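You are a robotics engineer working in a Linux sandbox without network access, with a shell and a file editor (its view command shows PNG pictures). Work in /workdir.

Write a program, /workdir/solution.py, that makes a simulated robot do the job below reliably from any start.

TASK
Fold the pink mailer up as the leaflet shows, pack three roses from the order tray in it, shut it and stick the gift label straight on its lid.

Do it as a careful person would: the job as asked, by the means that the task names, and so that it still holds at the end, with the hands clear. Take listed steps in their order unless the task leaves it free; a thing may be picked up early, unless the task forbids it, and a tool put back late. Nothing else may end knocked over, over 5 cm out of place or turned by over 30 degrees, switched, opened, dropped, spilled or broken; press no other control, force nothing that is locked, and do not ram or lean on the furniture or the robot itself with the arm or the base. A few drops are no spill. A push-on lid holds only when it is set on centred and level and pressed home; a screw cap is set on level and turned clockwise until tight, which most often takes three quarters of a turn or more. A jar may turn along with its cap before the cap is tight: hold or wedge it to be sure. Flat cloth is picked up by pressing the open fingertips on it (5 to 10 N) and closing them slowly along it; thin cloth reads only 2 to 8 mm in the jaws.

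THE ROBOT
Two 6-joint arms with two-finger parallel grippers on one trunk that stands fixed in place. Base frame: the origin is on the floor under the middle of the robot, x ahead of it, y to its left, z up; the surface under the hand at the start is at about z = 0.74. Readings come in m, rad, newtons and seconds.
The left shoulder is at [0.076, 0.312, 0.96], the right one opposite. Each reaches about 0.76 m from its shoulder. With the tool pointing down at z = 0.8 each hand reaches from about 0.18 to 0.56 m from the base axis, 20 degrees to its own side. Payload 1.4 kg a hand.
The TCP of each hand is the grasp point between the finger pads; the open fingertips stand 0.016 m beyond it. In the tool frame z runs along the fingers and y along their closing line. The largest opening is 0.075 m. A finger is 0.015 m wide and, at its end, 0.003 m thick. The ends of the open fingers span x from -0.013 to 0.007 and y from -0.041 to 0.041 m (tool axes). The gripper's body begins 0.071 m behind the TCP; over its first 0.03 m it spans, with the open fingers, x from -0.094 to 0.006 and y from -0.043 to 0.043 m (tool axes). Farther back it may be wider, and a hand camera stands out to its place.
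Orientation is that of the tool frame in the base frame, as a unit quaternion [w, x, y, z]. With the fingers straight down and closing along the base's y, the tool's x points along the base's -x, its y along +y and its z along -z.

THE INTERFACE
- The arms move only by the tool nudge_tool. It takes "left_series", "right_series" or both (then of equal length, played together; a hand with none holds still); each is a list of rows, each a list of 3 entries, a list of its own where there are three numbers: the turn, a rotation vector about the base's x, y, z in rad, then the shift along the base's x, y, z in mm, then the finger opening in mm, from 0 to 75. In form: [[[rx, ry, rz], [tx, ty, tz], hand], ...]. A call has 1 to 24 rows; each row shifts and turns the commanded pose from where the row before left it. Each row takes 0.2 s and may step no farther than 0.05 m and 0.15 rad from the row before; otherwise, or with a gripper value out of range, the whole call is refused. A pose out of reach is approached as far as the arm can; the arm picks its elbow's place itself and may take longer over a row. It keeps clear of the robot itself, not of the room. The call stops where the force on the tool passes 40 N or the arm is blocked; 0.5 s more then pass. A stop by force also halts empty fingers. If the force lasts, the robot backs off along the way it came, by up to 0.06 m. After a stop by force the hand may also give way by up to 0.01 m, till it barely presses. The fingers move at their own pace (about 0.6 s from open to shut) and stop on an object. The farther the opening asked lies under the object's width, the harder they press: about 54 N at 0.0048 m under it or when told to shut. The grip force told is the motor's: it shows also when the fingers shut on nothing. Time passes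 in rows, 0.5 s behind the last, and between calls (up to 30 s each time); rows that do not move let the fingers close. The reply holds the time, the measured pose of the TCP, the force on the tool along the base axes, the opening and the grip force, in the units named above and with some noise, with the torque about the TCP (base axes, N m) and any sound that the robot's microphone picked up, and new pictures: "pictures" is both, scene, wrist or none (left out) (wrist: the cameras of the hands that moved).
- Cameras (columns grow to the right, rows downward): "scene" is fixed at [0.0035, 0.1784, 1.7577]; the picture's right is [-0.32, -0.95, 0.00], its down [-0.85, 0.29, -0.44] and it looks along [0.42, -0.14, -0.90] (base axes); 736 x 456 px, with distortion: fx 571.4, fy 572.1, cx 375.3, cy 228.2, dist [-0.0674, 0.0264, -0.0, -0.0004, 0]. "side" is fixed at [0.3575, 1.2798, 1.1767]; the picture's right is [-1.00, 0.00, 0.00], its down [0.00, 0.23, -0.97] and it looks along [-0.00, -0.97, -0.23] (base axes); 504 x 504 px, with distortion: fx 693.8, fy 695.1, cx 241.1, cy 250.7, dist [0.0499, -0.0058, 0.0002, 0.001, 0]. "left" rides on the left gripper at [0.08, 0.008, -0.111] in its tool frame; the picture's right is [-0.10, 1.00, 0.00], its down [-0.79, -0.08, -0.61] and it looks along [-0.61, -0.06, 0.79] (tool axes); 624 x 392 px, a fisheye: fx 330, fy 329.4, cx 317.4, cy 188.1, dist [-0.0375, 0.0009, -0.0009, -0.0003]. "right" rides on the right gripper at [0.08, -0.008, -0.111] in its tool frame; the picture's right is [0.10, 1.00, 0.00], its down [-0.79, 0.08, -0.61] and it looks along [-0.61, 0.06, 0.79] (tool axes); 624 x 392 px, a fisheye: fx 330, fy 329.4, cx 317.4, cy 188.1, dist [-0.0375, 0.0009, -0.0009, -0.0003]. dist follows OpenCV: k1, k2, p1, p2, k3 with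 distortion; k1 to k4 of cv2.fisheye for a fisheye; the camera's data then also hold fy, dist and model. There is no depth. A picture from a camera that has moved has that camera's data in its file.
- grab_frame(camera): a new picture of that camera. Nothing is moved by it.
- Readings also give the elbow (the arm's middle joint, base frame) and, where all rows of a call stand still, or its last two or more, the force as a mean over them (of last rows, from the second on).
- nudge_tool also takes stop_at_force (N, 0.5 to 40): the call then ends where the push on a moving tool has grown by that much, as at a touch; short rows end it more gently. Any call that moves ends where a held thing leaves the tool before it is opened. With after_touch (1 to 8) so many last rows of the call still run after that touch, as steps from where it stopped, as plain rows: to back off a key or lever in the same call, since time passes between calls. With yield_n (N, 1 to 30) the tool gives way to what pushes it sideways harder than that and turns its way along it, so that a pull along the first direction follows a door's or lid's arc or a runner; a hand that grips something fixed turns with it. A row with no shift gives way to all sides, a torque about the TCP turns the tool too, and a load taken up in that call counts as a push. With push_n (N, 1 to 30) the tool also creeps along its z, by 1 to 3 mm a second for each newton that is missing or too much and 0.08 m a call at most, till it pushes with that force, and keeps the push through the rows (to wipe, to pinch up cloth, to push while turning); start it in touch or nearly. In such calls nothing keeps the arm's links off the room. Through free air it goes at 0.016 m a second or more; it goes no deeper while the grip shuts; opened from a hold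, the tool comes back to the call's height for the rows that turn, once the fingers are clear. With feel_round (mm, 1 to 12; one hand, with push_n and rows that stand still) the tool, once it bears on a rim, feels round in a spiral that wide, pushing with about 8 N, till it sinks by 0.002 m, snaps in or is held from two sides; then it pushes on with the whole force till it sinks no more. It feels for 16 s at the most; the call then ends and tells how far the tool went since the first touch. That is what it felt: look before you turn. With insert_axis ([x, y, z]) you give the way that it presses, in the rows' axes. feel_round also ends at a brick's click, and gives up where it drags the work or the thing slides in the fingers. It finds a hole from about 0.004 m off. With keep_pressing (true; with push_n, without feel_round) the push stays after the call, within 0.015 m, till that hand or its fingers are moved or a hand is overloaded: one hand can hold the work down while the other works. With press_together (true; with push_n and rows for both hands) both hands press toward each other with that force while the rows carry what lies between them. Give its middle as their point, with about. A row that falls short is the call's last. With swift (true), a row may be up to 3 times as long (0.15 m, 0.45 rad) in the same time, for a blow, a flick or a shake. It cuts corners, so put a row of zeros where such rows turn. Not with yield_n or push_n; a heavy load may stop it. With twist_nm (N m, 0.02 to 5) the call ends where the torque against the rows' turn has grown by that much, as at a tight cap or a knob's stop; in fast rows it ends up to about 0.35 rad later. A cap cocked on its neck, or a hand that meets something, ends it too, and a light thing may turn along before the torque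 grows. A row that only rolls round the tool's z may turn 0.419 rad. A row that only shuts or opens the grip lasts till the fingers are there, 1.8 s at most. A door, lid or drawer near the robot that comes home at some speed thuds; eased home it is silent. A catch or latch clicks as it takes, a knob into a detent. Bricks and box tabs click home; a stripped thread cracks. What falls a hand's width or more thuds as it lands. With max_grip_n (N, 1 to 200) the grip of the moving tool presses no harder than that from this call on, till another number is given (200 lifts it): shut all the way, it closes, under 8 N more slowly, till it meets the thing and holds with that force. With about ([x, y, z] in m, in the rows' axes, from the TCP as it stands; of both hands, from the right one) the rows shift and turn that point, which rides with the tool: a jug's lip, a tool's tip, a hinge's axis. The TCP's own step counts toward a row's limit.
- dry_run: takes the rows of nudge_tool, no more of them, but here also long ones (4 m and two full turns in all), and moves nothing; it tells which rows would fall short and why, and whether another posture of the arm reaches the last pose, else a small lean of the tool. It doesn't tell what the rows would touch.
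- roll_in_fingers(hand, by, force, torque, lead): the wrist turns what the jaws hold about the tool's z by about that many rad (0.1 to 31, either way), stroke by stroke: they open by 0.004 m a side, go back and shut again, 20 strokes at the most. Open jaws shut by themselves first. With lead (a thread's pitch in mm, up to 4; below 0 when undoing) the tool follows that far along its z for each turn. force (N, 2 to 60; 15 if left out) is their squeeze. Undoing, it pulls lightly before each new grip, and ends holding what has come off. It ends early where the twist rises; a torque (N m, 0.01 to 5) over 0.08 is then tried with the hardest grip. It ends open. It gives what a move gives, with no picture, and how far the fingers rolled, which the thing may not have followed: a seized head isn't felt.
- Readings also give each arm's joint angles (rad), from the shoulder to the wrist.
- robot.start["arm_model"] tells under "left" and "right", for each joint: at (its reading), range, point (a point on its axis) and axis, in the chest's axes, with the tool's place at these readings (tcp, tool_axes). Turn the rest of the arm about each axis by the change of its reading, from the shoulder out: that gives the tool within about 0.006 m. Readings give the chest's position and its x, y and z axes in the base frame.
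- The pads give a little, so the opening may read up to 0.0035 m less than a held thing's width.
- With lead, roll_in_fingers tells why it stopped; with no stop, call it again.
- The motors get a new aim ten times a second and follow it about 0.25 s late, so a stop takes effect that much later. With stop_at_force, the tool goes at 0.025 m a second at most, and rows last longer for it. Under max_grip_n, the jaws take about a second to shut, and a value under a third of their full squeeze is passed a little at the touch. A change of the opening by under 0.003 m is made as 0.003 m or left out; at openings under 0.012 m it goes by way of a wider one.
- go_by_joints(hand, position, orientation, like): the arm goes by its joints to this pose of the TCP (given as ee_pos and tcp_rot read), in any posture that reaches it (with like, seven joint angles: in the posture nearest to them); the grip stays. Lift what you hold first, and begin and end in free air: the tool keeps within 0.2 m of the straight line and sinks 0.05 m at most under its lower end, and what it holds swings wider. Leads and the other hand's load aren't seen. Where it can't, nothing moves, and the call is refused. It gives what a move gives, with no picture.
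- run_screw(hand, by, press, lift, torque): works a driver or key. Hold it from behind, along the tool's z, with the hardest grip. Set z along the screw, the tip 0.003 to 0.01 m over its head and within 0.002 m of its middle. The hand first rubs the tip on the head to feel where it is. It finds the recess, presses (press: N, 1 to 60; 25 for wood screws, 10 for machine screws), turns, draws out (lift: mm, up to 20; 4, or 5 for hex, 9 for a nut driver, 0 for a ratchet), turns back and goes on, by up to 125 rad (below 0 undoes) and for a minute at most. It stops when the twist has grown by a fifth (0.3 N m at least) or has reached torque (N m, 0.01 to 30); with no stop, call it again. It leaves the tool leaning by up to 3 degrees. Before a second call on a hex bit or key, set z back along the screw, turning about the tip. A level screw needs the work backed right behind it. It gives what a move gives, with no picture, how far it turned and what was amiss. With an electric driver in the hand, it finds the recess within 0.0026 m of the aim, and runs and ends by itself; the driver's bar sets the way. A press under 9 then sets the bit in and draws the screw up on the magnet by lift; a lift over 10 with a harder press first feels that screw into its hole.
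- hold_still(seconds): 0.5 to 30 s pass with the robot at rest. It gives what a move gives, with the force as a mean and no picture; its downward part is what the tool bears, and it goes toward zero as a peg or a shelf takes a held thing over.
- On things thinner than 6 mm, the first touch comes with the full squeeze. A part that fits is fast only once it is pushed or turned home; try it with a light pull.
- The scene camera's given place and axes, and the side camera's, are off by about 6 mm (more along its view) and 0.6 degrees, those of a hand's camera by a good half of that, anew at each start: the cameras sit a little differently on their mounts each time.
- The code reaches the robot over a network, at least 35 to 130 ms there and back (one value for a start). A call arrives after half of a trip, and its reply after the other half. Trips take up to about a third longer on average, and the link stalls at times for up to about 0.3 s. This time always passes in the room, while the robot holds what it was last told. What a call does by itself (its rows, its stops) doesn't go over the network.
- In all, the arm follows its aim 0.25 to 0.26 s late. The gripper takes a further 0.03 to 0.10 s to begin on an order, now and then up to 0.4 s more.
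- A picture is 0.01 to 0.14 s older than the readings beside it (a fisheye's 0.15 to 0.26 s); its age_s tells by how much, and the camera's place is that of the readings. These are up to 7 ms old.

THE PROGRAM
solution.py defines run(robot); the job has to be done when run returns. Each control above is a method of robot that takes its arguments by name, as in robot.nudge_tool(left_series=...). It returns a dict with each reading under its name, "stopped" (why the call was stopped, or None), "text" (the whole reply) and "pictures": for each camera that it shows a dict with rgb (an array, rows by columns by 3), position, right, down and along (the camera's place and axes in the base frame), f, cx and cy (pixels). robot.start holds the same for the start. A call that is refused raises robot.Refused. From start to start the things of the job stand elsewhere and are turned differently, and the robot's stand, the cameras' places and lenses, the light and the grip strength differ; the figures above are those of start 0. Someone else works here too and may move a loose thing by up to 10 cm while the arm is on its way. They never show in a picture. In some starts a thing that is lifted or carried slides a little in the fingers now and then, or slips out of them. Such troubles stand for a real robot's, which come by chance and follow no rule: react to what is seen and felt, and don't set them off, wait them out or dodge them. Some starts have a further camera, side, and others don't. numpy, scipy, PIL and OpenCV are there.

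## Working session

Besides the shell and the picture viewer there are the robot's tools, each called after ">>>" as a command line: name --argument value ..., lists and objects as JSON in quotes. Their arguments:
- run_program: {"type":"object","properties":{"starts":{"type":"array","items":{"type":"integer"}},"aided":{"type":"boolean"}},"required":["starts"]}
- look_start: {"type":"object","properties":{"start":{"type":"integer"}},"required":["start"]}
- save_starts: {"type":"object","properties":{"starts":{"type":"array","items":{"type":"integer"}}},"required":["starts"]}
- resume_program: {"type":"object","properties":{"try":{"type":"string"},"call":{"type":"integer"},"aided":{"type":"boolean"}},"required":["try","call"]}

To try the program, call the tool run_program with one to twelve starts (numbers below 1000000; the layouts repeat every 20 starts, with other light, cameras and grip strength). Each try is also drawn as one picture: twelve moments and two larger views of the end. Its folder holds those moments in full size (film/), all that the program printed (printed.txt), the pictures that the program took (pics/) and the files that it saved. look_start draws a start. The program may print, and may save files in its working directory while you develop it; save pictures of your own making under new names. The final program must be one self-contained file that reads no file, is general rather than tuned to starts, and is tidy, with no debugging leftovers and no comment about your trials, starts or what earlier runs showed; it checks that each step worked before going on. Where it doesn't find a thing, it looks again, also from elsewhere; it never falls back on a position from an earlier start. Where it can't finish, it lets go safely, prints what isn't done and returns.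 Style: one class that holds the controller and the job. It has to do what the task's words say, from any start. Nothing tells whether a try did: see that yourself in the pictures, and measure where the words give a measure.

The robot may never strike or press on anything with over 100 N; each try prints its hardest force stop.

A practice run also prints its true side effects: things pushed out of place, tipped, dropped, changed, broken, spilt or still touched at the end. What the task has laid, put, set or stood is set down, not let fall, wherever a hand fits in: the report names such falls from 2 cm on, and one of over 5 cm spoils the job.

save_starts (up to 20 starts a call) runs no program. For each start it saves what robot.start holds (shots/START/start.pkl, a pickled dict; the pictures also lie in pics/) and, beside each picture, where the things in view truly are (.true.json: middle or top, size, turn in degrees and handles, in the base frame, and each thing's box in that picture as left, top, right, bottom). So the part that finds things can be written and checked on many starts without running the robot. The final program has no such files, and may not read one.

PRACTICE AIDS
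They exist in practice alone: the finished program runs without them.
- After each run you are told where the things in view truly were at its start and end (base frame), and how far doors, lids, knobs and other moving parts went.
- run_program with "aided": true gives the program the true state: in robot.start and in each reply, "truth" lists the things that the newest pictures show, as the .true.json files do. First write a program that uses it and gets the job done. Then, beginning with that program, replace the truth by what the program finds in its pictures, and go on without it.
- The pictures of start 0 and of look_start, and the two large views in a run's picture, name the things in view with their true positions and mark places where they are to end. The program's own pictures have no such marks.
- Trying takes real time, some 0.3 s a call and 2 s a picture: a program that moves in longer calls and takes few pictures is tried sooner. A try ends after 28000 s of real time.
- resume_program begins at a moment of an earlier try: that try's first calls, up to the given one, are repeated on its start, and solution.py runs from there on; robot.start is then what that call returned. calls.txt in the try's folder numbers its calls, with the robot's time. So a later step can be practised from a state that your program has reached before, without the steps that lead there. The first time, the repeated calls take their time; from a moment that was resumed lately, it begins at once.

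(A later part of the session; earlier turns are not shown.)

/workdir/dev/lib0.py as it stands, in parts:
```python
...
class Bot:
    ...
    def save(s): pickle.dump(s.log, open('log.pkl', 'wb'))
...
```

View /workdir/tmp/a.png

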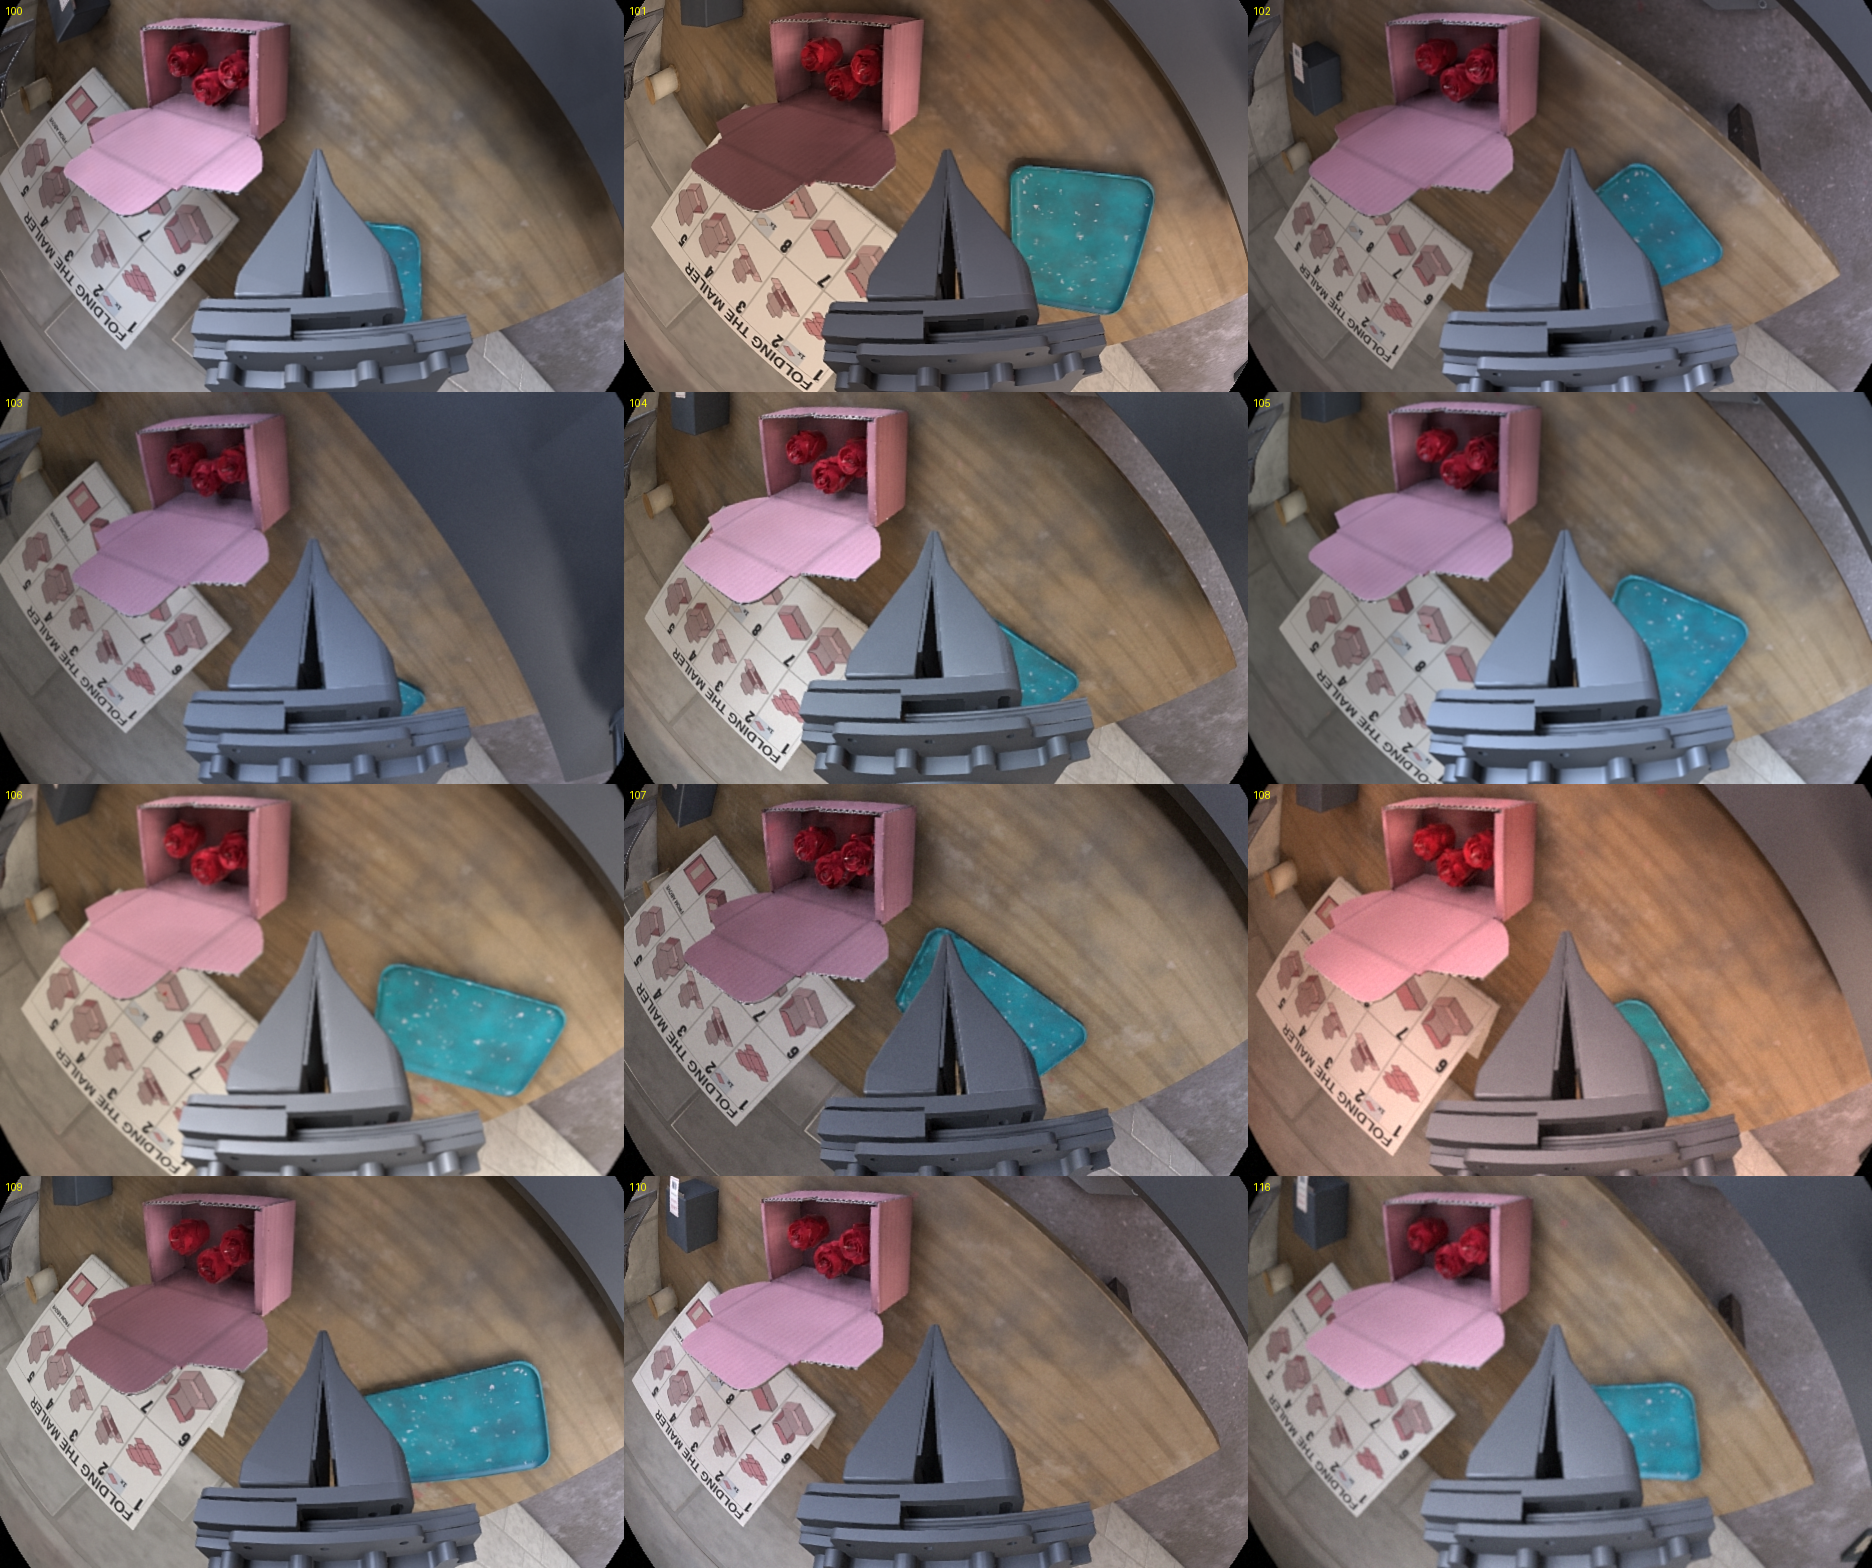

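```bash
cd /workdir; sed -n 404,526p runs/099_start103/calls.txt | cut -c1-100 | paste - - - - | head -40; cat > tmp/m3.py <<'E'
from PIL import Image, ImageDraw
M=[(103,n) for n in (408,412,415,418,426,430,486,490,499,503,520,523)]+[(106,n) for n in (453,456,460,464)]
out=Image.new('RGB',(1872,1176))
for i,(s,n) in enumerate(M):
    a=Image.open(f'runs/099_start{s}/pics/{n}_left.png').convert('RGB').resize((468,294))
    ImageDraw.Draw(a).text((5,5),f'{s} {n}',fill=(255,255,0))
    out.paste(a,((i%4)*468,(i//4)*294))
out.save('tmp/a.png')
E
python3 tmp/m3.py; grep -n "def " solution.py | sed -n 40,200p | awk '{printf "%s %s; ", $1,$3}' | cut -c1-5000
```

```text
404 783.7 s nudge_tool	405 784.5 s nudge_tool	406 785.2 s nudge_tool	407 786.0 s nudge_tool
408 786.8 s nudge_tool	409 787.6 s nudge_tool	410 788.5 s nudge_tool	411 789.3 s nudge_tool
412 790.2 s nudge_tool	413 791.0 s nudge_tool	414 791.9 s nudge_tool	415 792.7 s nudge_tool
416 793.5 s nudge_tool	417 794.3 s nudge_tool	418 795.1 s nudge_tool	419 795.9 s nudge_tool
420 796.9 s nudge_tool	421 797.8 s nudge_tool	422 798.7 s nudge_tool	423 799.6 s nudge_tool
424 800.5 s nudge_tool	425 801.4 s nudge_tool	426 802.3 s nudge_tool	427 803.2 s nudge_tool
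428 804.0 s nudge_tool	429 804.9 s nudge_tool	430 805.7 s nudge_tool	431 806.5 s nudge_tool
432 807.4 s nudge_tool	433 808.2 s nudge_tool	434 809.0 s nudge_tool	435 810.1 s nudge_tool
436 811.0 s nudge_tool	437 816.4 s nudge_tool	438 819.8 s nudge_tool	439 821.6 s nudge_tool
440 824.6 s nudge_tool	441 830.5 s nudge_tool	442 835.9 s nudge_tool	443 836.7 s nudge_tool
444 842.9 s nudge_tool	445 845.1 s nudge_tool	446 846.1 s hold_still	447 846.2 s grab_frame
448 851.6 s nudge_tool	449 853.2 s nudge_tool	450 854.3 s hold_still	451 854.3 s grab_frame
452 855.4 s hold_still	453 855.5 s grab_frame	454 855.5 s grab_frame	455 861.5 s nudge_tool
456 862.8 s nudge_tool	457 862.9 s grab_frame	458 868.3 s nudge_tool	459 869.4 s hold_still
460 869.4 s grab_frame	461 875.2 s nudge_tool	462 876.2 s nudge_tool	463 877.2 s hold_still
464 877.3 s grab_frame	465 879.9 s nudge_tool	466 883.9 s nudge_tool	467 886.1 s nudge_tool
468 891.9 s nudge_tool	469 893.1 s nudge_tool	470 893.9 s nudge_tool	471 896.4 s nudge_tool
472 899.1 s nudge_tool	473 902.8 s nudge_tool	474 905.3 s nudge_tool	475 906.1 s nudge_tool
476 906.9 s nudge_tool	477 907.6 s nudge_tool	478 910.2 s nudge_tool	479 911.3 s hold_still
480 911.4 s grab_frame	481 914.4 s nudge_tool	482 915.4 s hold_still	483 915.5 s grab_frame
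484 916.6 s hold_still	485 916.6 s grab_frame	486 916.7 s grab_frame	487 922.6 s nudge_tool
488 924.0 s nudge_tool	489 924.0 s grab_frame	490 928.7 s nudge_tool	491 929.8 s hold_still
492 929.8 s grab_frame	493 933.8 s nudge_tool	494 934.9 s hold_still	495 935.0 s grab_frame
496 937.6 s nudge_tool	497 938.5 s nudge_tool	498 942.5 s nudge_tool	499 944.7 s nudge_tool
500 950.4 s nudge_tool	501 952.0 s nudge_tool	502 954.6 s nudge_tool	503 958.4 s nudge_tool
504 961.9 s nudge_tool	505 963.0 s hold_still	506 963.0 s grab_frame	507 968.5 s nudge_tool
508 970.1 s nudge_tool	509 971.1 s hold_still	510 971.2 s grab_frame	511 972.3 s hold_still
512 972.3 s grab_frame	513 972.4 s grab_frame	514 978.4 s nudge_tool	515 979.8 s nudge_tool
516 979.8 s grab_frame	517 984.2 s nudge_tool	518 985.3 s hold_still	519 985.3 s grab_frame
520 989.3 s nudge_tool	521 990.4 s hold_still	522 990.5 s grab_frame	523 993.2 s nudge_tool
524 997.0 s nudge_tool	525 999.1 s nudge_tool	526 1004.8 s nudge_tool	
384: rows_for(self,; 406: fall_short(self,; 413: move(self,; 439: go(self,; 442: wait(self,; 445: settle(self,; 454: frame(self,; 464: spot(self,; 469: panel_block(self,; 476: reach(self,; 483: balls(self,; 492: balls_at(self,; 496: off_blocks(balls,; 506: apart(balls,; 510: clearance(self,; 517: search(self,; 525: route(self,; 529: corners(draws):; 535: cost(draws):; 548: travel(self,; 560: hardship(self,; 566: awkward(self,; 570: best_place(self,; 576: cost(draws):; 598: scene_view(self):; 603: masked(self,; 616: hand_view(self,; 622: viewpoints(self,; 631: look_at(self,; 639: project(view,; 655: colours(view,; 660: visible(view,; 665: tints(rgb):; 672: from_above(self,; 683: match(self,; 693: kernel(outlines,; 708: oblong(front,; 713: find_blank(self,; 720: find_leaflet(self,; 730: find_tray(self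,; 737: label_cues(self,; 743: find_roses(self,; 754: find_label(self,; 765: label_miss(self,; 772: survey(self,; 779: note_roses(self,; 787: rim_points(self):; 798: find_rim(self,; 813: place_camera(self,; 818: moved(change):; 821: misses(change):; 833: sighting_ways(self,; 842: placed(self,; 846: fit_errors(self,; 856: unpack(values):; 860: misses(values):; 876: park(self,; 880: overview(self):; 885: tour(self,; 893: calibrate(self,; 916: edges(self,; 939: card_map(self,; 946: profiles(image,; 950: agreement(self,; 961: find_edges(self,; 971: refine(self,; 976: edges_at(change,; 991: fit_mailer(self,; 996: best(states):; 1017: look(self,; 1030: fix(self,; 1037: until(self,; 1046: aside(self,; 1051: play(self,; 1055: path_press(self,; 1059: press(self,; 1065: release(self,; 1071: grip(self,; 1082: hold_down(self,; 1088: swung(self,; 1094: path_pry_ear(self,; 1098: edge(angle,; 1107: path_grip_ear(self,; 1109: pad(angle,; 1119: path_lift_wall(self,; 1126: path_flatten_ear(self,; 1128: tip(angle,; 1134: path_turn_lid_over(self,; 1136: tip(angle,; 1149: behind_wall(self,; 1154: path_leave_wall(self,; 1158: path_tip_over(self,; 1160: tip(angle,; 1168: on_front_wall(self,; 1179: path_nudge_wall(self,; 1184: tip(angle,; 1192: path_fold_ear(self,; 1200: tip(angle,; 1210: path_roll(self,; 1215: pad(v,; 1218: on_flap(angles,; 1239: on_rolled_wall(self,; 1242: tip_up(self,; 1254: path_take_side_wall(self,; 1260: on_wing(self,; 1267: path_bend_wing(self,; 1270: path_pinch_wing(self,; 1274: pad(angle,; 1284: on_tuck(self,; 1291: path_bend_tuck(self,; 1295: path_lower_lid(self,; 1297: tip(angle,; 1306: path_shut_lid(self,; 1311: on_lid(angle,; 1315: front(lid,; 1320: back(lid,; 1330: on_rose(self,; 1335: path_set_rose(self,; 1340: on_label(self,; 1346: path_label(self,; 1350: path_press_label(self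,; 1353: label_hold(self,; 1355: cost(hold):; 1363: slide(self,; 1375: make_room(self,; 1387: push_to(self,; 1400: lay_out_blank(self):; 1412: pry_ear(self,; 1419: lift_back_wall(self,; 1427: turn_lid_over(self,; 1433: tip_over(self,; 1438: raise_front_wall(self,; 1451: raise_walls(self):; 1467: nudge_back_wall(self,; 1472: fold_ear(self,; 1479: roll_side_wall(self,; 1490: stroke(self,; 1500: lock_side_wall(self,; 1516: lock_side(self,; 1531: take_side_wall(self,; 1539: hand_over(self,; 1546: fold_mailer(self):; 1554: inside(self,; 1557: seek_roses(self,; 1569: take_rose(self,; 1587: set_rose(self,; 1601: pack_rose(self,; 1614: press_lid_home(self,; 1622: pack_roses(self):; 1631: bend_wing(self,; 1637: pinch_wing(self,; 1643: fold_wing(self,; 1650: bend_tuck(self,; 1660: lower_lid(self,; 1664: shut_lid(self,; 1682: shut_mailer(self):; 1698: seek_label(self,; 1705: take_label(self):; 1725: aim_label(self,; 1742: stick_label(self):; 1765: let_go(self,; 
```

View /workdir/tmp/a.png

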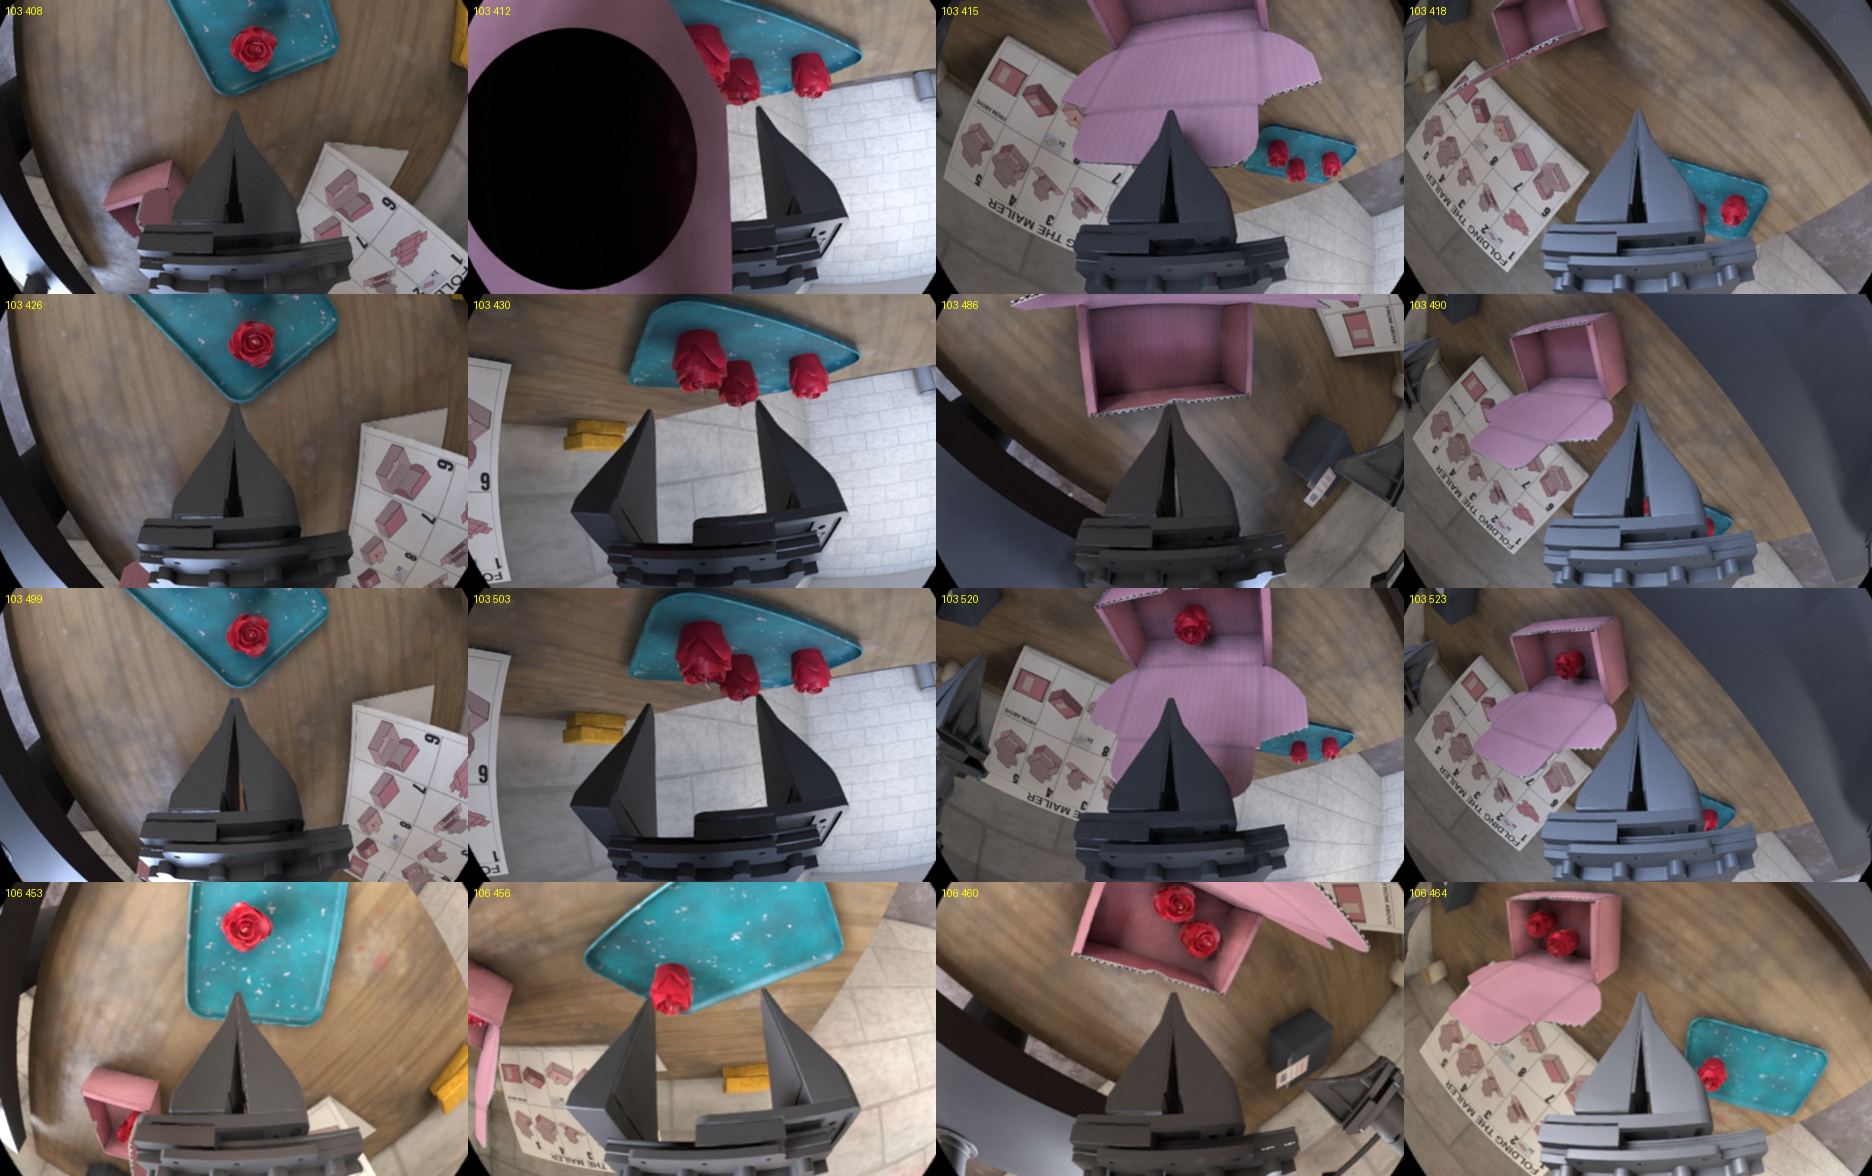

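```bash
cd /workdir; sed -n 413,637p solution.py
```

```text
    def move(self, paths, hold=0, **options):
        """Plays the paths ({side: Ways}) together; card that slides out of the fingers, or a jolt, does not end them."""
        steps = self.sample(paths)
        steps, bumps = steps + steps[-1:] * hold, 0
        while steps:
            rows, done, states = zip(*islice(self.rows_for(steps), 24))
            resting = {side: self.way[side] for side in NAME if side not in paths}
            self.reply = self.robot.nudge_tool(
                **{NAME[side] + '_series': [row[side] for row in rows] for side in steps[0]}, **options)
            text, stop = self.reply['text'], self.reply['stopped']
            self.clicks += text.count('click')
            last = min([len(rows), *map(int, re.findall(r'row (\d+)', text))]) - 1
            for side, state in states[last].items():
                self.aim[side], self.heading[side], self.command[side], self.opening[side], self.way[side] = state
                for miss in re.findall(NAME[side] + r' hand out of reach.*?short by (\S+) m and (\S+) rad', text):
                    self.fall_short(side, rows[last][side], *map(float, miss))
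                    done = np.ceil(done)
            if stop:
                for side in NAME:
                    self.resync(side)
                bumps += 'left the tool' not in stop
                if bumps > 2:
                    raise self.Failed('an arm has met something')
                steps, done = [{**resting, **step} for step in steps], np.ceil(done) - 1
            steps = steps[int(done[last]):]

    def go(self, side, *ways, **options):
        self.move({side: list(ways)}, **options)

    def wait(self, seconds):
        self.reply = self.robot.hold_still(seconds=seconds)

    def settle(self, side):
        """Leads the hand by what it has come to rest off its Way, till its next journey."""
        miss = self.way[side].point - self.to_base(self.tip(side))
        if 0.0035 < np.linalg.norm(miss) < 0.015:
            self.offset[side] = self.offset[side] + 0.6 * miss
            self.go(side, self.way[side], hold=1)

    # ------------------------------------------------------------------ the mailer's shape

    def frame(self, panel, fold):
        """Rotation and shift that take a panel from the flat blank to its place at these crease angles."""
        if panel == 'base':
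            turn, pivot = self.rot(1, np.radians(fold['tilt'])), np.array([54, 0, 1.5])
            return turn, pivot - turn @ pivot + [0, 0, fold['lift']]
        parent, (u, v), distance = CREASES[panel]
        turn, pivot = self.rot(abs(u), np.radians(fold[panel]) * (v - u)), np.array([u * distance, v * distance, 1.5])
        outer_turn, outer_shift = self.frame(parent, fold)
        return outer_turn @ turn, outer_turn @ (pivot - turn @ pivot) + outer_shift

    def spot(self, panel, point, changed=None):
        """Where a point of the flat blank is, with some creases at other angles than now."""
        turn, shift = self.frame(panel, {**self.fold, **(changed or {})})
        return np.asarray(point, float) @ turn.T + shift

    def panel_block(self, panel):
        low, high = np.r_[OUTLINE[panel].min(0), 0], np.r_[OUTLINE[panel].max(0), 3]
        return Block(self.to_base(self.spot(panel, (low + high) / 2)),
                     self.rot(2, self.yaw) @ self.frame(panel, self.fold)[0], (high - low) / 2000)

    # ------------------------------------------------------------------ room to move

    def reach(self, side, tcp, axes):
        """The joint angles for poses of the TCP, and by how many mm (or half degrees) they are within reach."""
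        q = self.solve(side, tcp, axes)
        miss = np.linalg.norm(self.chain(side, q)[0] - tcp, axis=-1)
        read = q - self.error[side][:6]
        return q, 115 * np.minimum((read - JOINT_LOW) * [1, 1, 0.45, 1, 1, 1], JOINT_HIGH - read).min(-1) - 1000 * miss

    def balls(self, side, q, gap):
        """Middles and radii of balls that fill the hand, its load and the forearm, for one or many postures."""
        tcp, axes, axis, point = self.chain(side, q)
        finger = FINGER + [0, gap / 2, 0, 0]
        hand = np.vstack([finger, finger * [1, -1, 1, 1], HAND, (0, 0, 14, self.load[side])]) / 1000
        parts = [tcp[..., None, :] + (hand[:, :3] * [1, 1, -1] + [0, 0, 0.016]) @ np.swapaxes(axes, -1, -2),
                 (point + 0.065 * axis)[..., 4:5, :], np.linspace(point[..., 3, :], point[..., 2, :], 6, axis=-2)]
        return np.concatenate(parts, -2), np.r_[hand[:, 3], [0.038] * 7]

    def balls_at(self, side, way):
        return self.balls(side, self.solve(side, self.tcp(way), way.axes), way.gap)

    @staticmethod
    def off_blocks(balls, blocks):
        """The least distance (mm) of the balls from these Blocks; negative inside."""
        least = np.inf
        for middle, axes, half in blocks:
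            x, y, z = np.abs(axes.T @ (balls[0].reshape(-1, 3) - middle).T) - half[:, None]
            outside = np.sqrt(np.maximum(x, 0) ** 2 + np.maximum(y, 0) ** 2 + np.maximum(z, 0) ** 2)
            least = np.minimum(least, outside + np.minimum(np.maximum(np.maximum(x, y), z), 0))
        return 1000 * (least.reshape(balls[0].shape[:-1]) - balls[1]).min(-1)

    @staticmethod
    def apart(balls, others):
        least = (cdist(balls[0].reshape(-1, 3), others[0]) - others[1]).min(1)
        return 1000 * (least.reshape(balls[0].shape[:-1]) - balls[1]).min(-1)

    def clearance(self, side, q, gap):
        """How far (mm) the arm is, in these postures, from the table, the things, the mailer and the other arm."""
        balls = self.balls(side, q, gap)
        return np.min([self.off_blocks(balls, [*self.things.values(), *map(self.panel_block, OUTLINE)]),
                       1000 * (balls[0][..., 2] - balls[1] - TABLE).min(-1),
                       self.apart(balls, self.balls_at(-side, self.way[-side])) - 10], 0)

    def search(self, cost, guess, spread, rounds=4, count=60):
        """The values near the guess with the least cost, by ever narrower random draws."""
        best = np.array(guess, float)
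        for scale in 0.6 ** np.arange(rounds):
            draws = np.vstack([best, best + self.random.normal(size=(count, len(best))) * spread * scale])
            best = draws[np.argmin(cost(draws))]
        return best

    def route(self, side, start, goal, gap):
        """Joint angles at the corners of a path between two postures that keeps well clear of everything."""
        tcp, axes = self.chain(side, np.array([start, goal]))[:2]

        def corners(draws):
            share, shift = np.clip(draws[:, :2, None], 0, 1), draws[:, 2:].reshape(-1, 2, 3)
            place, turn = self.chain(side, start + share * (goal - start))[:2]
            middle = np.clip(self.solve(side, place + shift, turn), JOINT_LOW + 0.1, JOINT_HIGH - 0.1)
            return np.concatenate([0 * middle[:, :1] + start, middle, 0 * middle[:, :1] + goal], 1)

        def cost(draws):
            q = corners(draws)
            room = self.clearance(side, np.linspace(q[:, :-1], q[:, 1:], 25)[1::2], gap)
            length = np.linalg.norm(np.diff(q, axis=1) * [400, 400, 300, 200, 200, 60], axis=2)
            return (length * (1 + np.exp(np.minimum((24 - room) / 4, 12 - room / 4))).mean(0)).sum(1)
        straight = np.r_[1 / 3, 2 / 3, np.zeros(6)]
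        if self.clearance(side, np.linspace(start, goal, 30), gap).min() > 25:
            return corners(straight[None])[0]
        guesses = np.array([straight] + [np.r_[0, 1, ([0, side * out, up] - back * axes[..., 2]).ravel()]
                                         for back, up, out in product((0, .04, .09), (0, .04, .09, .16), (0, .06, .13))])
        best = self.search(cost, guesses[np.argmin(cost(guesses))], np.r_[.2, .2, [.03] * 6], count=30)
        return corners(best[None])[0]

    def travel(self, side, way, hold=2):
        """Takes a hand through free air to this Way."""
        way, self.offset[side] = self.within_reach(side, way), np.zeros(3)
        start, goal = (self.solve(side, self.tcp(end), end.axes) for end in (self.way[side], way))
        corners, ways = self.route(side, start, goal, max(way.gap, self.way[side].gap)), []
        for a, b in zip(corners, corners[1:]):
            ways += [self.posture(side, q, way.gap) for q in np.linspace(a, b, int(np.abs(b - a).max() / 0.25) + 2)[1:]]
        ways[0] = ways[0]._replace(gap=self.way[side].gap)
        self.go(side, *ways[:-1], way._replace(speed=30), hold=hold)
        if np.abs(goal - start).max() > 0.15:
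            self.learn_lag(side)

    def hardship(self, side, tcp, axes, gap=30, ignored=()):
        """How awkward these poses of the TCP are: near the end of the arm's reach, or near to things."""
        q, spare = self.reach(side, tcp, axes)
        room = self.off_blocks(self.balls(side, q, gap), [self.things[name] for name in self.things if name not in ignored])
        return np.maximum(18 - spare, 0) ** 2 + np.maximum(22 - room, 0) ** 2

    def awkward(self, side, ways, *ignored):
        poses = np.array([self.tcp(way) for way in ways]), np.array([way.axes for way in ways])
        return self.hardship(side, *poses, ways[0].gap, ignored).max()

    def best_place(self, paths):
        """The origin and yaw of the mailer at which these paths, as (side, Ways), are easiest; None if it may stay."""
        rim = np.vstack([self.to_base(self.spot(panel, np.c_[points, np.ones(len(points))])) for panel, outline in OUTLINE.items()
                         for points in (outline, (outline + np.roll(outline, 1, 0)) / 2)]) - self.origin
        things = [block for name, block in self.things.items() if name != 'trunk']

        def cost(draws):
            shift, turn = draws * [1, 1, 0], self.rot(2, draws[:, 2:])
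            total = 300 * np.linalg.norm(draws * [1, 1, 0.1], axis=1)
            total += (1000 * np.maximum(self.front_limit - self.origin[0] - shift[:, 0], 0)) ** 2
            for share, wanted in ((0.3, 5), (0.65, 5), (1, 25)):
                points = self.origin + share * shift[:, None] + (self.rot(2, share * draws[:, 2:]) @ rim[..., None])[..., 0]
                total += np.maximum(wanted - self.off_blocks((points, 0), things), 0) ** 2
            for side, path in paths:
                ways = path[::-max(1, len(path) // 7)]
                tcp = np.array([self.tcp(way) + [0, 0, 0.0015 * way.force[2]] for way in ways]) - self.origin
                poses = self.origin + shift[:, None] + (turn @ tcp[..., None])[..., 0], turn @ [way.axes for way in ways]
                middles, radii = self.balls(side, self.solve(side, *poses), 0)
                wrist = self.origin + (middles[:, :, -7:] - self.origin - shift[:, None, None]) @ turn, radii[-7:]
                room = self.off_blocks(wrist, [self.panel_block('tuck')])
                total += (self.hardship(side, *poses) + np.maximum(6 - room, 0) ** 2).max(1)
            return total
        best = self.search(cost, np.zeros(3), np.array([0.05, 0.06, 0.25]), rounds=6)
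        now, then = cost(np.array([np.zeros(3), best]))
        return (self.origin + best * [1, 1, 0], self.yaw + best[2]) if now > 1.2 * then + 40 else None

    # ------------------------------------------------------------------ pictures

    def scene_view(self):
        picture = self.robot.grab_frame(camera='scene')['pictures']['scene']
        given = picture['position'], np.transpose([picture['right'], picture['down'], picture['along']])
        return self.masked(View(picture, *(self.scene_camera or given)))

    def masked(self, view):
        """The View with the pixels marked that the arms may hide."""
        hidden = np.zeros(view.picture['rgb'].shape[:2], np.uint8)
        for side in NAME:
            q = self.solve(side, *self.tool(side))
            middles, radii = self.balls(side, q, self.gap(side))
            middles, radii = np.vstack([middles, np.linspace(*self.chain(side, q)[3][1:3], 6)]), np.r_[radii, [0.06] * 6]
            ahead = (middles - view.position) @ view.axes[:, 2] > radii + 0.01
            sizes = view.picture['f'] * (radii / np.linalg.norm(middles - view.position, axis=1) + 0.02)
            for pixel, size in zip(self.project(view, middles)[ahead], sizes[ahead]):
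                cv2.circle(hidden, np.int32(np.clip(pixel, -9999, 9999)), int(size), 1, -1)
        return view._replace(hidden=hidden > 0)

    def hand_view(self, side):
        self.wait(0.5)
        camera = self.true_camera(side, *self.strain(side, *self.reading(side)), self.error[side])
        picture = self.robot.grab_frame(camera=NAME[side])['pictures'][NAME[side]]
        return self.masked(View(picture, *camera, play=4 if self.way[side].force.any() else 1))

    def viewpoints(self, side, target, scatter, farthest):
        """Many postures, well clear of everything, from which the hand's camera sees the target."""
        spin, back, out, distance = self.random.uniform([-2.2, -0.6, -0.5, 0.2], [2.2, 0.5, 0.9, farthest], (3000, 4)).T
        axes = self.rot(0, -side * out) @ self.rot(1, back) @ self.rot(2, spin) @ DOWN
        target = target + self.random.uniform(-scatter, scatter, (3000, 3)) * [1, 1, 0]
        q, spare = self.reach(side, target - axes @ SIGHT * distance[:, None] - axes @ CAMERA, axes)
        middles, radii = self.balls(side, q, 0)
        return q[(spare > 14) & (self.clearance(side, q, 0) > 50) & ((middles[..., 2] - radii).min(1) > TABLE + 0.09)]

    def look_at(self, side, target):
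        """A View of the target from close above."""
        q = np.vstack([self.viewpoints(side, target, 0.005, 0.25), self.joints(side)])
        cost = np.linalg.norm(q - q[-1], axis=1) + 8 * (self.chain(side, q)[1] @ SIGHT)[:, 2]
        self.travel(side, self.posture(side, q[np.argmin([*cost[:-1], np.inf])]))
        return self.hand_view(side)
```

```bash
cd /workdir; sed -n 1328,1412p solution.py; echo ......; sed -n 1544,1791p solution.py
```

```text
    # ------------------------------------------------------------------ roses and label

    def on_rose(self, place, spin, lean, gap, rise=0, speed=25):
        """The Way at which the fingers are round the head of a rose that stands at this place."""
        axes = self.rot(2, np.radians(spin)) @ self.rot(1, -np.radians(lean)) @ DOWN
        return Way(place + [0, 0, (35 + rise) / 1000] + axes @ [0.006, 0, 0.014], axes, gap, np.zeros(3), 0, speed)

    def path_set_rose(self, slot, gap=0):
        u, v, spin, lean = slot
        return [self.on_rose(self.to_base((u - short, v, 0)), np.degrees(self.yaw) + spin, lean, gap, rise, speed)
                for short, rise, speed in ((15, 80, 20), (5, 53, 10), (0, 0, 8))]

    def on_label(self, middle, yaw, hold, u, z, gap=0, speed=10):
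        """The right hand's Way for a label's near end: u along it and z over its middle; hold is slant and lean."""
        (slant, lean), frame = np.radians(hold), self.rot(2, yaw)
        axes = frame @ self.rot(1, -lean) @ self.rot(0, slant) @ self.rot(2, -np.pi / 2) @ DOWN
        return Way(middle + frame @ [u, 0, z] / 1000, axes, gap, np.zeros(3), 0, speed)

    def path_label(self, hold, middle, stages=LAY, gap=0):
        """The right hand's Ways for these stages over the lid."""
        return [self.on_label(middle, self.yaw, hold, u, z, gap, 4) for u, z in stages]

    def path_press_label(self, u, v):
        return self.path_press(LEFT, np.add(LABEL_PLACE, (u, v, 1)), (0, 0, 30), 8)

    def label_hold(self, stages=()):
        """The hold on the label that is easiest at the feeder, and in these stages over the lid."""
        def cost(hold):
            ways = [self.on_label(*self.label, hold, u, z) for u, z in ((-70, 25), PEEL[0], PEEL[-1])]
            ways += self.path_label(hold, self.to_base(LABEL_PLACE), stages)
            return self.awkward(RIGHT, ways, 'feeder', 'label') + abs(hold[0] - 25) + 3 * abs(hold[1] - 60)
        return min(product(range(-20, 41, 5), range(45, 71, 5)), key=cost)

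    # ------------------------------------------------------------------ the job

    def slide(self, sides, place, pull):
        """The hands that hold the mailer slide it to this origin and yaw."""
        paths = {side: [] for side in sides}
        for side, share in product(sides, np.linspace(0.1, 1, 10)):
            last = (paths[side] or [self.way[side]])[-1]
            way = self.turned(self.way[side], 2, share * np.degrees(place[1] - self.yaw), (0, 0, 0))
            point = way.point + share * (place[0] - self.origin)
            ahead = (point - last.point) / max(np.linalg.norm(point - last.point), 0.001)
            paths[side].append(way._replace(point=point, force=way.force + pull * ahead, speed=6))
        self.move(paths, hold=2)
        self.origin, self.yaw = place

    def make_room(self, holder, *paths, own=()):
        """The holding hand slides the mailer to where the other can follow these paths, and itself later its own."""
        holding = [self.way[holder]._replace(point=self.way[holder].point - [back, 0, 0]) for back in (0, 0.015)]
        place = self.best_place([(-holder, path) for path in paths] + [(holder, path) for path in (*own, holding)])
        if place:
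            out = np.maximum(-holder * self.to_mailer(place[0]), 0) * [0, -holder, 0]
            self.travel(-holder, self.shifted(self.aside(-holder), out))
            self.hold_down(holder, 2)
            self.slide([holder], place, 0.5)
            self.hold_down(holder)
            self.look(-holder)

    def push_to(self, place, point):
        """Both hands press on the mailer at this point and slide it to this place, if there is one."""
        for _ in range(3):
            if not place or np.linalg.norm(place[0] - self.origin) + 0.15 * abs(place[1] - self.yaw) < 0.02:
                return
            for side in NAME:
                self.press(side, point, (0, -5, 15), 6)
            self.slide(NAME, place, 2.5)
            for side in NAME:
                self.release(side)
            self.travel(RIGHT, self.aside(RIGHT))
            self.look(LEFT)

    def lay_out_blank(self):
        """Both hands slide the flat blank to where there is room to fold it."""
        flat, grip = self.fold, self.path_grip_ear(LEFT, 19)
        paths = [(RIGHT, self.path_press(RIGHT, *ON_BASE)), (LEFT, self.path_pry_ear(LEFT)), (LEFT, grip),
                 (LEFT, self.path_lift_wall(LEFT, grip[-1])), (RIGHT, self.path_press(RIGHT, *ON_FLAP))]
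        self.fold = {**flat, ('wall', BACK): 24}
        paths.append((LEFT, self.path_turn_lid_over(LEFT)))
        self.fold = {**flat, ('wall', BACK): 95, 'tilt': 75, 'lift': 25}
        paths += [(LEFT, self.path_tip_over(LEFT)), (RIGHT, [self.on_front_wall(RIGHT, share) for share in (0, 0.3, 1)])]
        self.fold = flat
        self.push_to(self.best_place(paths), (0, 110, 3))

    def pry_ear(self, attempt):
......
        self.look(-side)

    def fold_mailer(self):
        self.until(lambda: self.scene_camera, self.calibrate, 'the flat mailer, the tray or the label is not found')
        self.lay_out_blank()
        self.raise_walls()
        self.lock_side(LEFT)
        self.hand_over(LEFT, -5, 28, 33)
        self.lock_side(RIGHT)

    def inside(self, place):
        return (np.abs(self.to_mailer(place)[:2]) < (54, 85)).all()

    def seek_roses(self, attempt):
        """Finds the roses that are not packed, from afar; the farthest is listed first, and is then seen from close by."""
        self.park(LEFT)
        views = [self.look_at(LEFT, self.things['tray'].middle + [0, 0, 0.13]) if attempt % 2 else self.scene_view()]
        if not attempt % 2:
            self.find_tray(views)
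        places = [place for place in self.find_roses(views, self.things['tray'].middle, 0.14 * (1 + attempt)) if not self.inside(place)]
        self.note_roses(sorted(places, key=lambda place: -np.linalg.norm(place - self.shoulder(LEFT))))
        if self.roses:
            close = self.find_roses([self.look_at(LEFT, self.roses[0] + [0, 0, 0.04])], self.roses[0], 0.04)
            self.note_roses(close and close[:1] + self.roses[1:])

    def take_rose(self, lean, attempt):
        """Lifts a rose, lower down at each attempt as it may be lying; tells whether it is in the fingers."""
        self.roses = []
        self.until(lambda: self.roses, self.seek_roses, 'no rose is found', 4)
        place, rise = self.roses[0], max(2 - 4 * attempt, -8)
        down = min((self.on_rose(place, spin, lean, 64, rise, 12) for spin in sorted(range(-150, 151, 10), key=abs)),
                   key=lambda way: self.awkward(LEFT, [way, self.eased(way, 80)], 'tray', 'rose 0'))
        self.travel(LEFT, self.eased(self.drawn(down, 45), 25))
        if self.from_above([self.hand_view(LEFT)], 0.035, place, (0.012, 0.012), 0.002)[1]['red'].mean() < 0.5:
            return False
        self.go(LEFT, down, hold=2)
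        self.settle(LEFT)
        self.go(LEFT, down._replace(gap=0), hold=8, max_grip_n=10)
        held = 30 < self.gap(LEFT) < 60
        self.taken_from[LEFT] = down
        self.go(LEFT, self.eased(down._replace(gap=0 if held else 64), 80, 15))
        return held and self.gap(LEFT) > 25

    def set_rose(self, slot):
        """Carries the held rose to its place, or back to the tray if it does not go in; tells whether it is in."""
        path, self.load[LEFT] = self.path_set_rose(slot), 38
        self.travel(LEFT, path[0])
        if self.gap(LEFT) < 25:
            return False
        self.go(LEFT, *path[1:])
        down = self.tip(LEFT)[2] < 38
        way_out = self.path_set_rose(slot, down * (self.gap(LEFT) + 7))[::-1]
        self.go(LEFT, *way_out[:1] * 3, *way_out)
        if not down:
            self.let_go(LEFT)
        return down

    def pack_rose(self, attempt):
        """Sets a rose in the first free place in the mailer, and counts those that are in."""
        slot = max(SLOTS + SPARE_SLOTS,
                   key=lambda slot: min([42, *(np.linalg.norm(place[:2] - slot[:2]) for place in self.packed)]))
        wanted = len(self.packed) + (self.take_rose(slot[3], attempt) and self.set_rose(slot))
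        self.load[LEFT], self.taken_from = 0, {}
        for _ in range(2):
            view = self.look_at(LEFT, self.to_base((0, 0, 90)))
            self.look(LEFT)
            self.packed = [self.to_mailer(place) for place in self.find_roses([view], self.origin, 0.11) if self.inside(place)]
            if len(self.packed) >= wanted:
                break

    def press_lid_home(self, push):
        """The shut fingers press on the lid's front edge; tells whether it goes right down."""
        path = self.path_press(RIGHT, (-36, 8, 59), (-90, 0, 30), push)
        self.go(RIGHT, self.eased(path[0], 18, 20), *path, hold=5)
        down = self.tip(RIGHT)[2] < 68
        self.release(RIGHT, draw=70)
        return down

    def pack_roses(self):
        self.make_room(LEFT, self.path_take_side_wall(RIGHT), own=map(self.path_set_rose, SLOTS))
        self.release(LEFT, 28, 70)
        self.look(LEFT)
        for number in range(len(SLOTS)):
            self.until(lambda: len(self.packed) > number, self.pack_rose, 'a rose is not in the mailer', 5)
        self.note_roses([])
        self.go(LEFT, self.way[LEFT], max_grip_n=200)

    def bend_wing(self, side):
        if self.grip(side, [self.on_wing(side, self.fold['wing', side], 50, draw) for draw in (90, 0)]):
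            self.go(side, *self.path_bend_wing(side))
            self.release(side, 30, 80)
        self.look(side, {('wing', side): 35, 'lid': self.fold['lid']})

    def pinch_wing(self, side, attempt):
        way_in, way_out = self.path_pinch_wing(side)
        self.play(side, way_in, hold=5 + 15 * attempt)
        self.go(side, *way_out)
        self.look(side, {('wing', side): 94, 'lid': self.fold['lid']})

    def fold_wing(self, side):
        wing = ('wing', side)
        self.make_room(-side, [self.on_wing(side, 0, 50, 90)], self.path_bend_wing(side), sum(self.path_pinch_wing(side), []))
        self.until(lambda: self.fold[wing] > 20, lambda _: self.bend_wing(side), 'a wing of the lid does not bend')
        self.until(lambda: self.fold[wing] > 89, lambda attempt: self.pinch_wing(side, attempt),
                   'a wing of the lid does not stay folded in')

    def bend_tuck(self, _):
        lid, tuck = self.fold['lid'], self.fold['tuck']
        if self.grip(RIGHT, [self.on_tuck(RIGHT, lid, tuck, 60, radius) for radius in (80, 33)]):
            path = self.path_bend_tuck(RIGHT)
            self.go(RIGHT, *path[:-2])
            self.wait(8)
            self.go(RIGHT, *path[-2:])
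            self.release(RIGHT, 40, 55)
        self.look(RIGHT, {'lid': -8, 'tuck': 65})

    def lower_lid(self, _):
        self.play(RIGHT, self.path_lower_lid(RIGHT))
        self.look(RIGHT, {'lid': 39, 'tuck': self.fold['tuck']})

    def shut_lid(self, _):
        self.press(LEFT, *ON_RIDGE)
        self.look(RIGHT)
        self.until(lambda: self.fold['lid'] > 25, self.lower_lid, 'the lid does not come down')
        bending, leading, pressing = self.path_shut_lid(RIGHT)
        self.play(RIGHT, bending)
        for _ in range(2):
            self.settle(RIGHT)
        self.go(RIGHT, *leading)
        self.offset[RIGHT] = np.zeros(3)
        self.go(RIGHT, *pressing)
        down = any(map(self.press_lid_home, (7, 11, 15)))
        self.release(LEFT)
        self.travel(LEFT, self.aside(LEFT))
        self.look(RIGHT, SHUT)
        if self.fold['lid'] > 75 and not down:
            raise self.Failed('the lid does not go right down')

    def shut_mailer(self):
        self.take_side_wall(RIGHT)
        self.look(LEFT)
        self.fold_wing(LEFT)
        self.hand_over(LEFT)
        self.make_room(LEFT, [self.on_tuck(RIGHT, 0, 0, 60, 80)], self.path_bend_tuck(RIGHT))
        self.until(lambda: self.fold['tuck'] > 50, self.bend_tuck, 'the tuck does not stay bent')
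        self.fold_wing(RIGHT)
        upright, self.fold = self.fold, {**self.fold, 'lid': 39}
        shutting, self.fold = sum(self.path_shut_lid(RIGHT), []), upright
        self.make_room(LEFT, self.path_lower_lid(RIGHT), shutting, own=[self.path_press(LEFT, *ON_RIDGE)])
        self.release(LEFT, 28, 70)
        self.look(LEFT)
        self.until(lambda: self.fold['lid'] > 75, self.shut_lid, 'the lid does not stay shut')
        self.fix({**SHUT, ('wall', BACK): 90, ('wall', FRONT): 90, ('wing', LEFT): 95, ('wing', RIGHT): 95})

    def seek_label(self, attempt):
        if attempt:
            self.park(RIGHT)
            self.find_label([self.scene_view()])
        place, yaw = self.label
        return self.find_label([self.look_at(RIGHT, place)], place, (0.16, 0.16), 0.001, np.degrees(yaw) + np.arange(-7, 7.5, 0.5))

    def take_label(self):
        """Peels the label off the feeder by the end that stands out; gives the hold."""
        for attempt in range(3):
            if not any(map(self.seek_label, range(3))):
                break
            hold = self.label_hold(LAY + LEAVE)
            self.play(RIGHT, [self.on_label(*self.label, hold, u, z, 24) for u, z in ((-70, 25), (-26, 1))])
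            self.settle(RIGHT)
            self.taken_from[RIGHT] = self.on_label(*self.label, hold, 2 * attempt - 25, 6)
            self.go(RIGHT, self.taken_from[RIGHT], hold=6, max_grip_n=30)
            self.go(RIGHT, *(self.on_label(*self.label, hold, u, z, speed=4) for u, z in PEEL))
            self.load[RIGHT] = 50
            self.travel(RIGHT, self.path_label(hold, self.to_base(LABEL_PLACE))[0])
            self.load[RIGHT] = 0
            aim = self.aim_label(hold)
            if aim:
                return aim
            self.taken_from = {}
        raise self.Failed('the label is not found or does not stay in the fingers')

    def aim_label(self, hold):
        """The hold and the aim at which the label is seen to hang straight over its place; None if it is not seen."""
        middle = self.to_base(LABEL_PLACE)
        self.settle(RIGHT)
        for attempt in range(4):
            view = self.look_at(LEFT, middle + [0, 0, 0.05])
            miss = self.label_miss(view, self.tip(RIGHT)[2] - 74, 39)
            if miss and np.abs(miss[0][:2] / (2, 1)).max() < 4 and abs(miss[1]) < 2.5:
                break
            if miss:
                hold = hold[0] - miss[1], hold[1]
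                middle = middle - self.rot(2, self.yaw) @ [miss[0][0], miss[0][1] - 0.42 * miss[1], 0] / 1000
                self.go(RIGHT, self.path_label(hold, middle)[0], hold=2)
            elif attempt:
                return None
        return hold, middle

    def stick_label(self):
        laying = self.path_label(self.label_hold(), self.to_base(LABEL_PLACE), LAY + LEAVE)
        self.push_to(self.best_place([(RIGHT, laying), (LEFT, self.path_press_label(28, -15))]), (0, 78, 60))
        self.look(LEFT)
        hold, middle = self.take_label()
        self.go(RIGHT, *self.path_label(hold, middle))
        self.settle(RIGHT)
        self.taken_from = {}
        self.travel(LEFT, self.path_press_label(*DABS[0])[0])
        for dab in DABS:
            path = self.path_press_label(*dab)
            self.go(LEFT, *path[1:], hold=3)
            if dab == DABS[1]:
                self.go(RIGHT, *self.path_label(hold, middle, LEAVE, 12))
                self.travel(RIGHT, self.aside(RIGHT))
            self.go(LEFT, *path[2:0:-1])
        self.release(LEFT)
        for _ in range(2):
            miss = self.label_miss(self.look_at(LEFT, self.to_base(LABEL_PLACE)))
            if miss and abs(miss[1]) < 6:
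                return
        raise self.Failed('the label is not seen straight on the lid')

    def let_go(self, side):
        """A hand puts back what it carries, lets go of the mailer and leaves."""
        if side in self.taken_from and self.gap(side) > 0.15:
            down = self.taken_from[side]._replace(gap=self.opening[side])
            self.play(side, [self.eased(down, 40), down])
        if np.linalg.norm(self.tip(side)) < 220 or side in self.taken_from:
            self.release(side, min(self.gap(side) + 20, 75), 60)
        self.park(side)

    def work(self):
        steps = {'fold the mailer': self.fold_mailer, 'pack the roses': self.pack_roses, 'shut the lid': self.shut_mailer,
                 'stick the label on': self.stick_label}
        try:
            for name in list(steps):
                steps[name]()
                del steps[name]
        except (self.Failed, self.robot.Refused) as trouble:
            print(f'Not done: {", ".join(steps)}. Reason: {trouble}.')
        for side in sorted(NAME, key=lambda side: -self.way[side].force[2]):
            try:
                self.let_go(side)
            except (self.Failed, self.robot.Refused) as trouble:
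                print(f'Not done: take the {NAME[side]} hand clear. Reason: {trouble}.')


def run(robot):
    Packer(robot).work()
```

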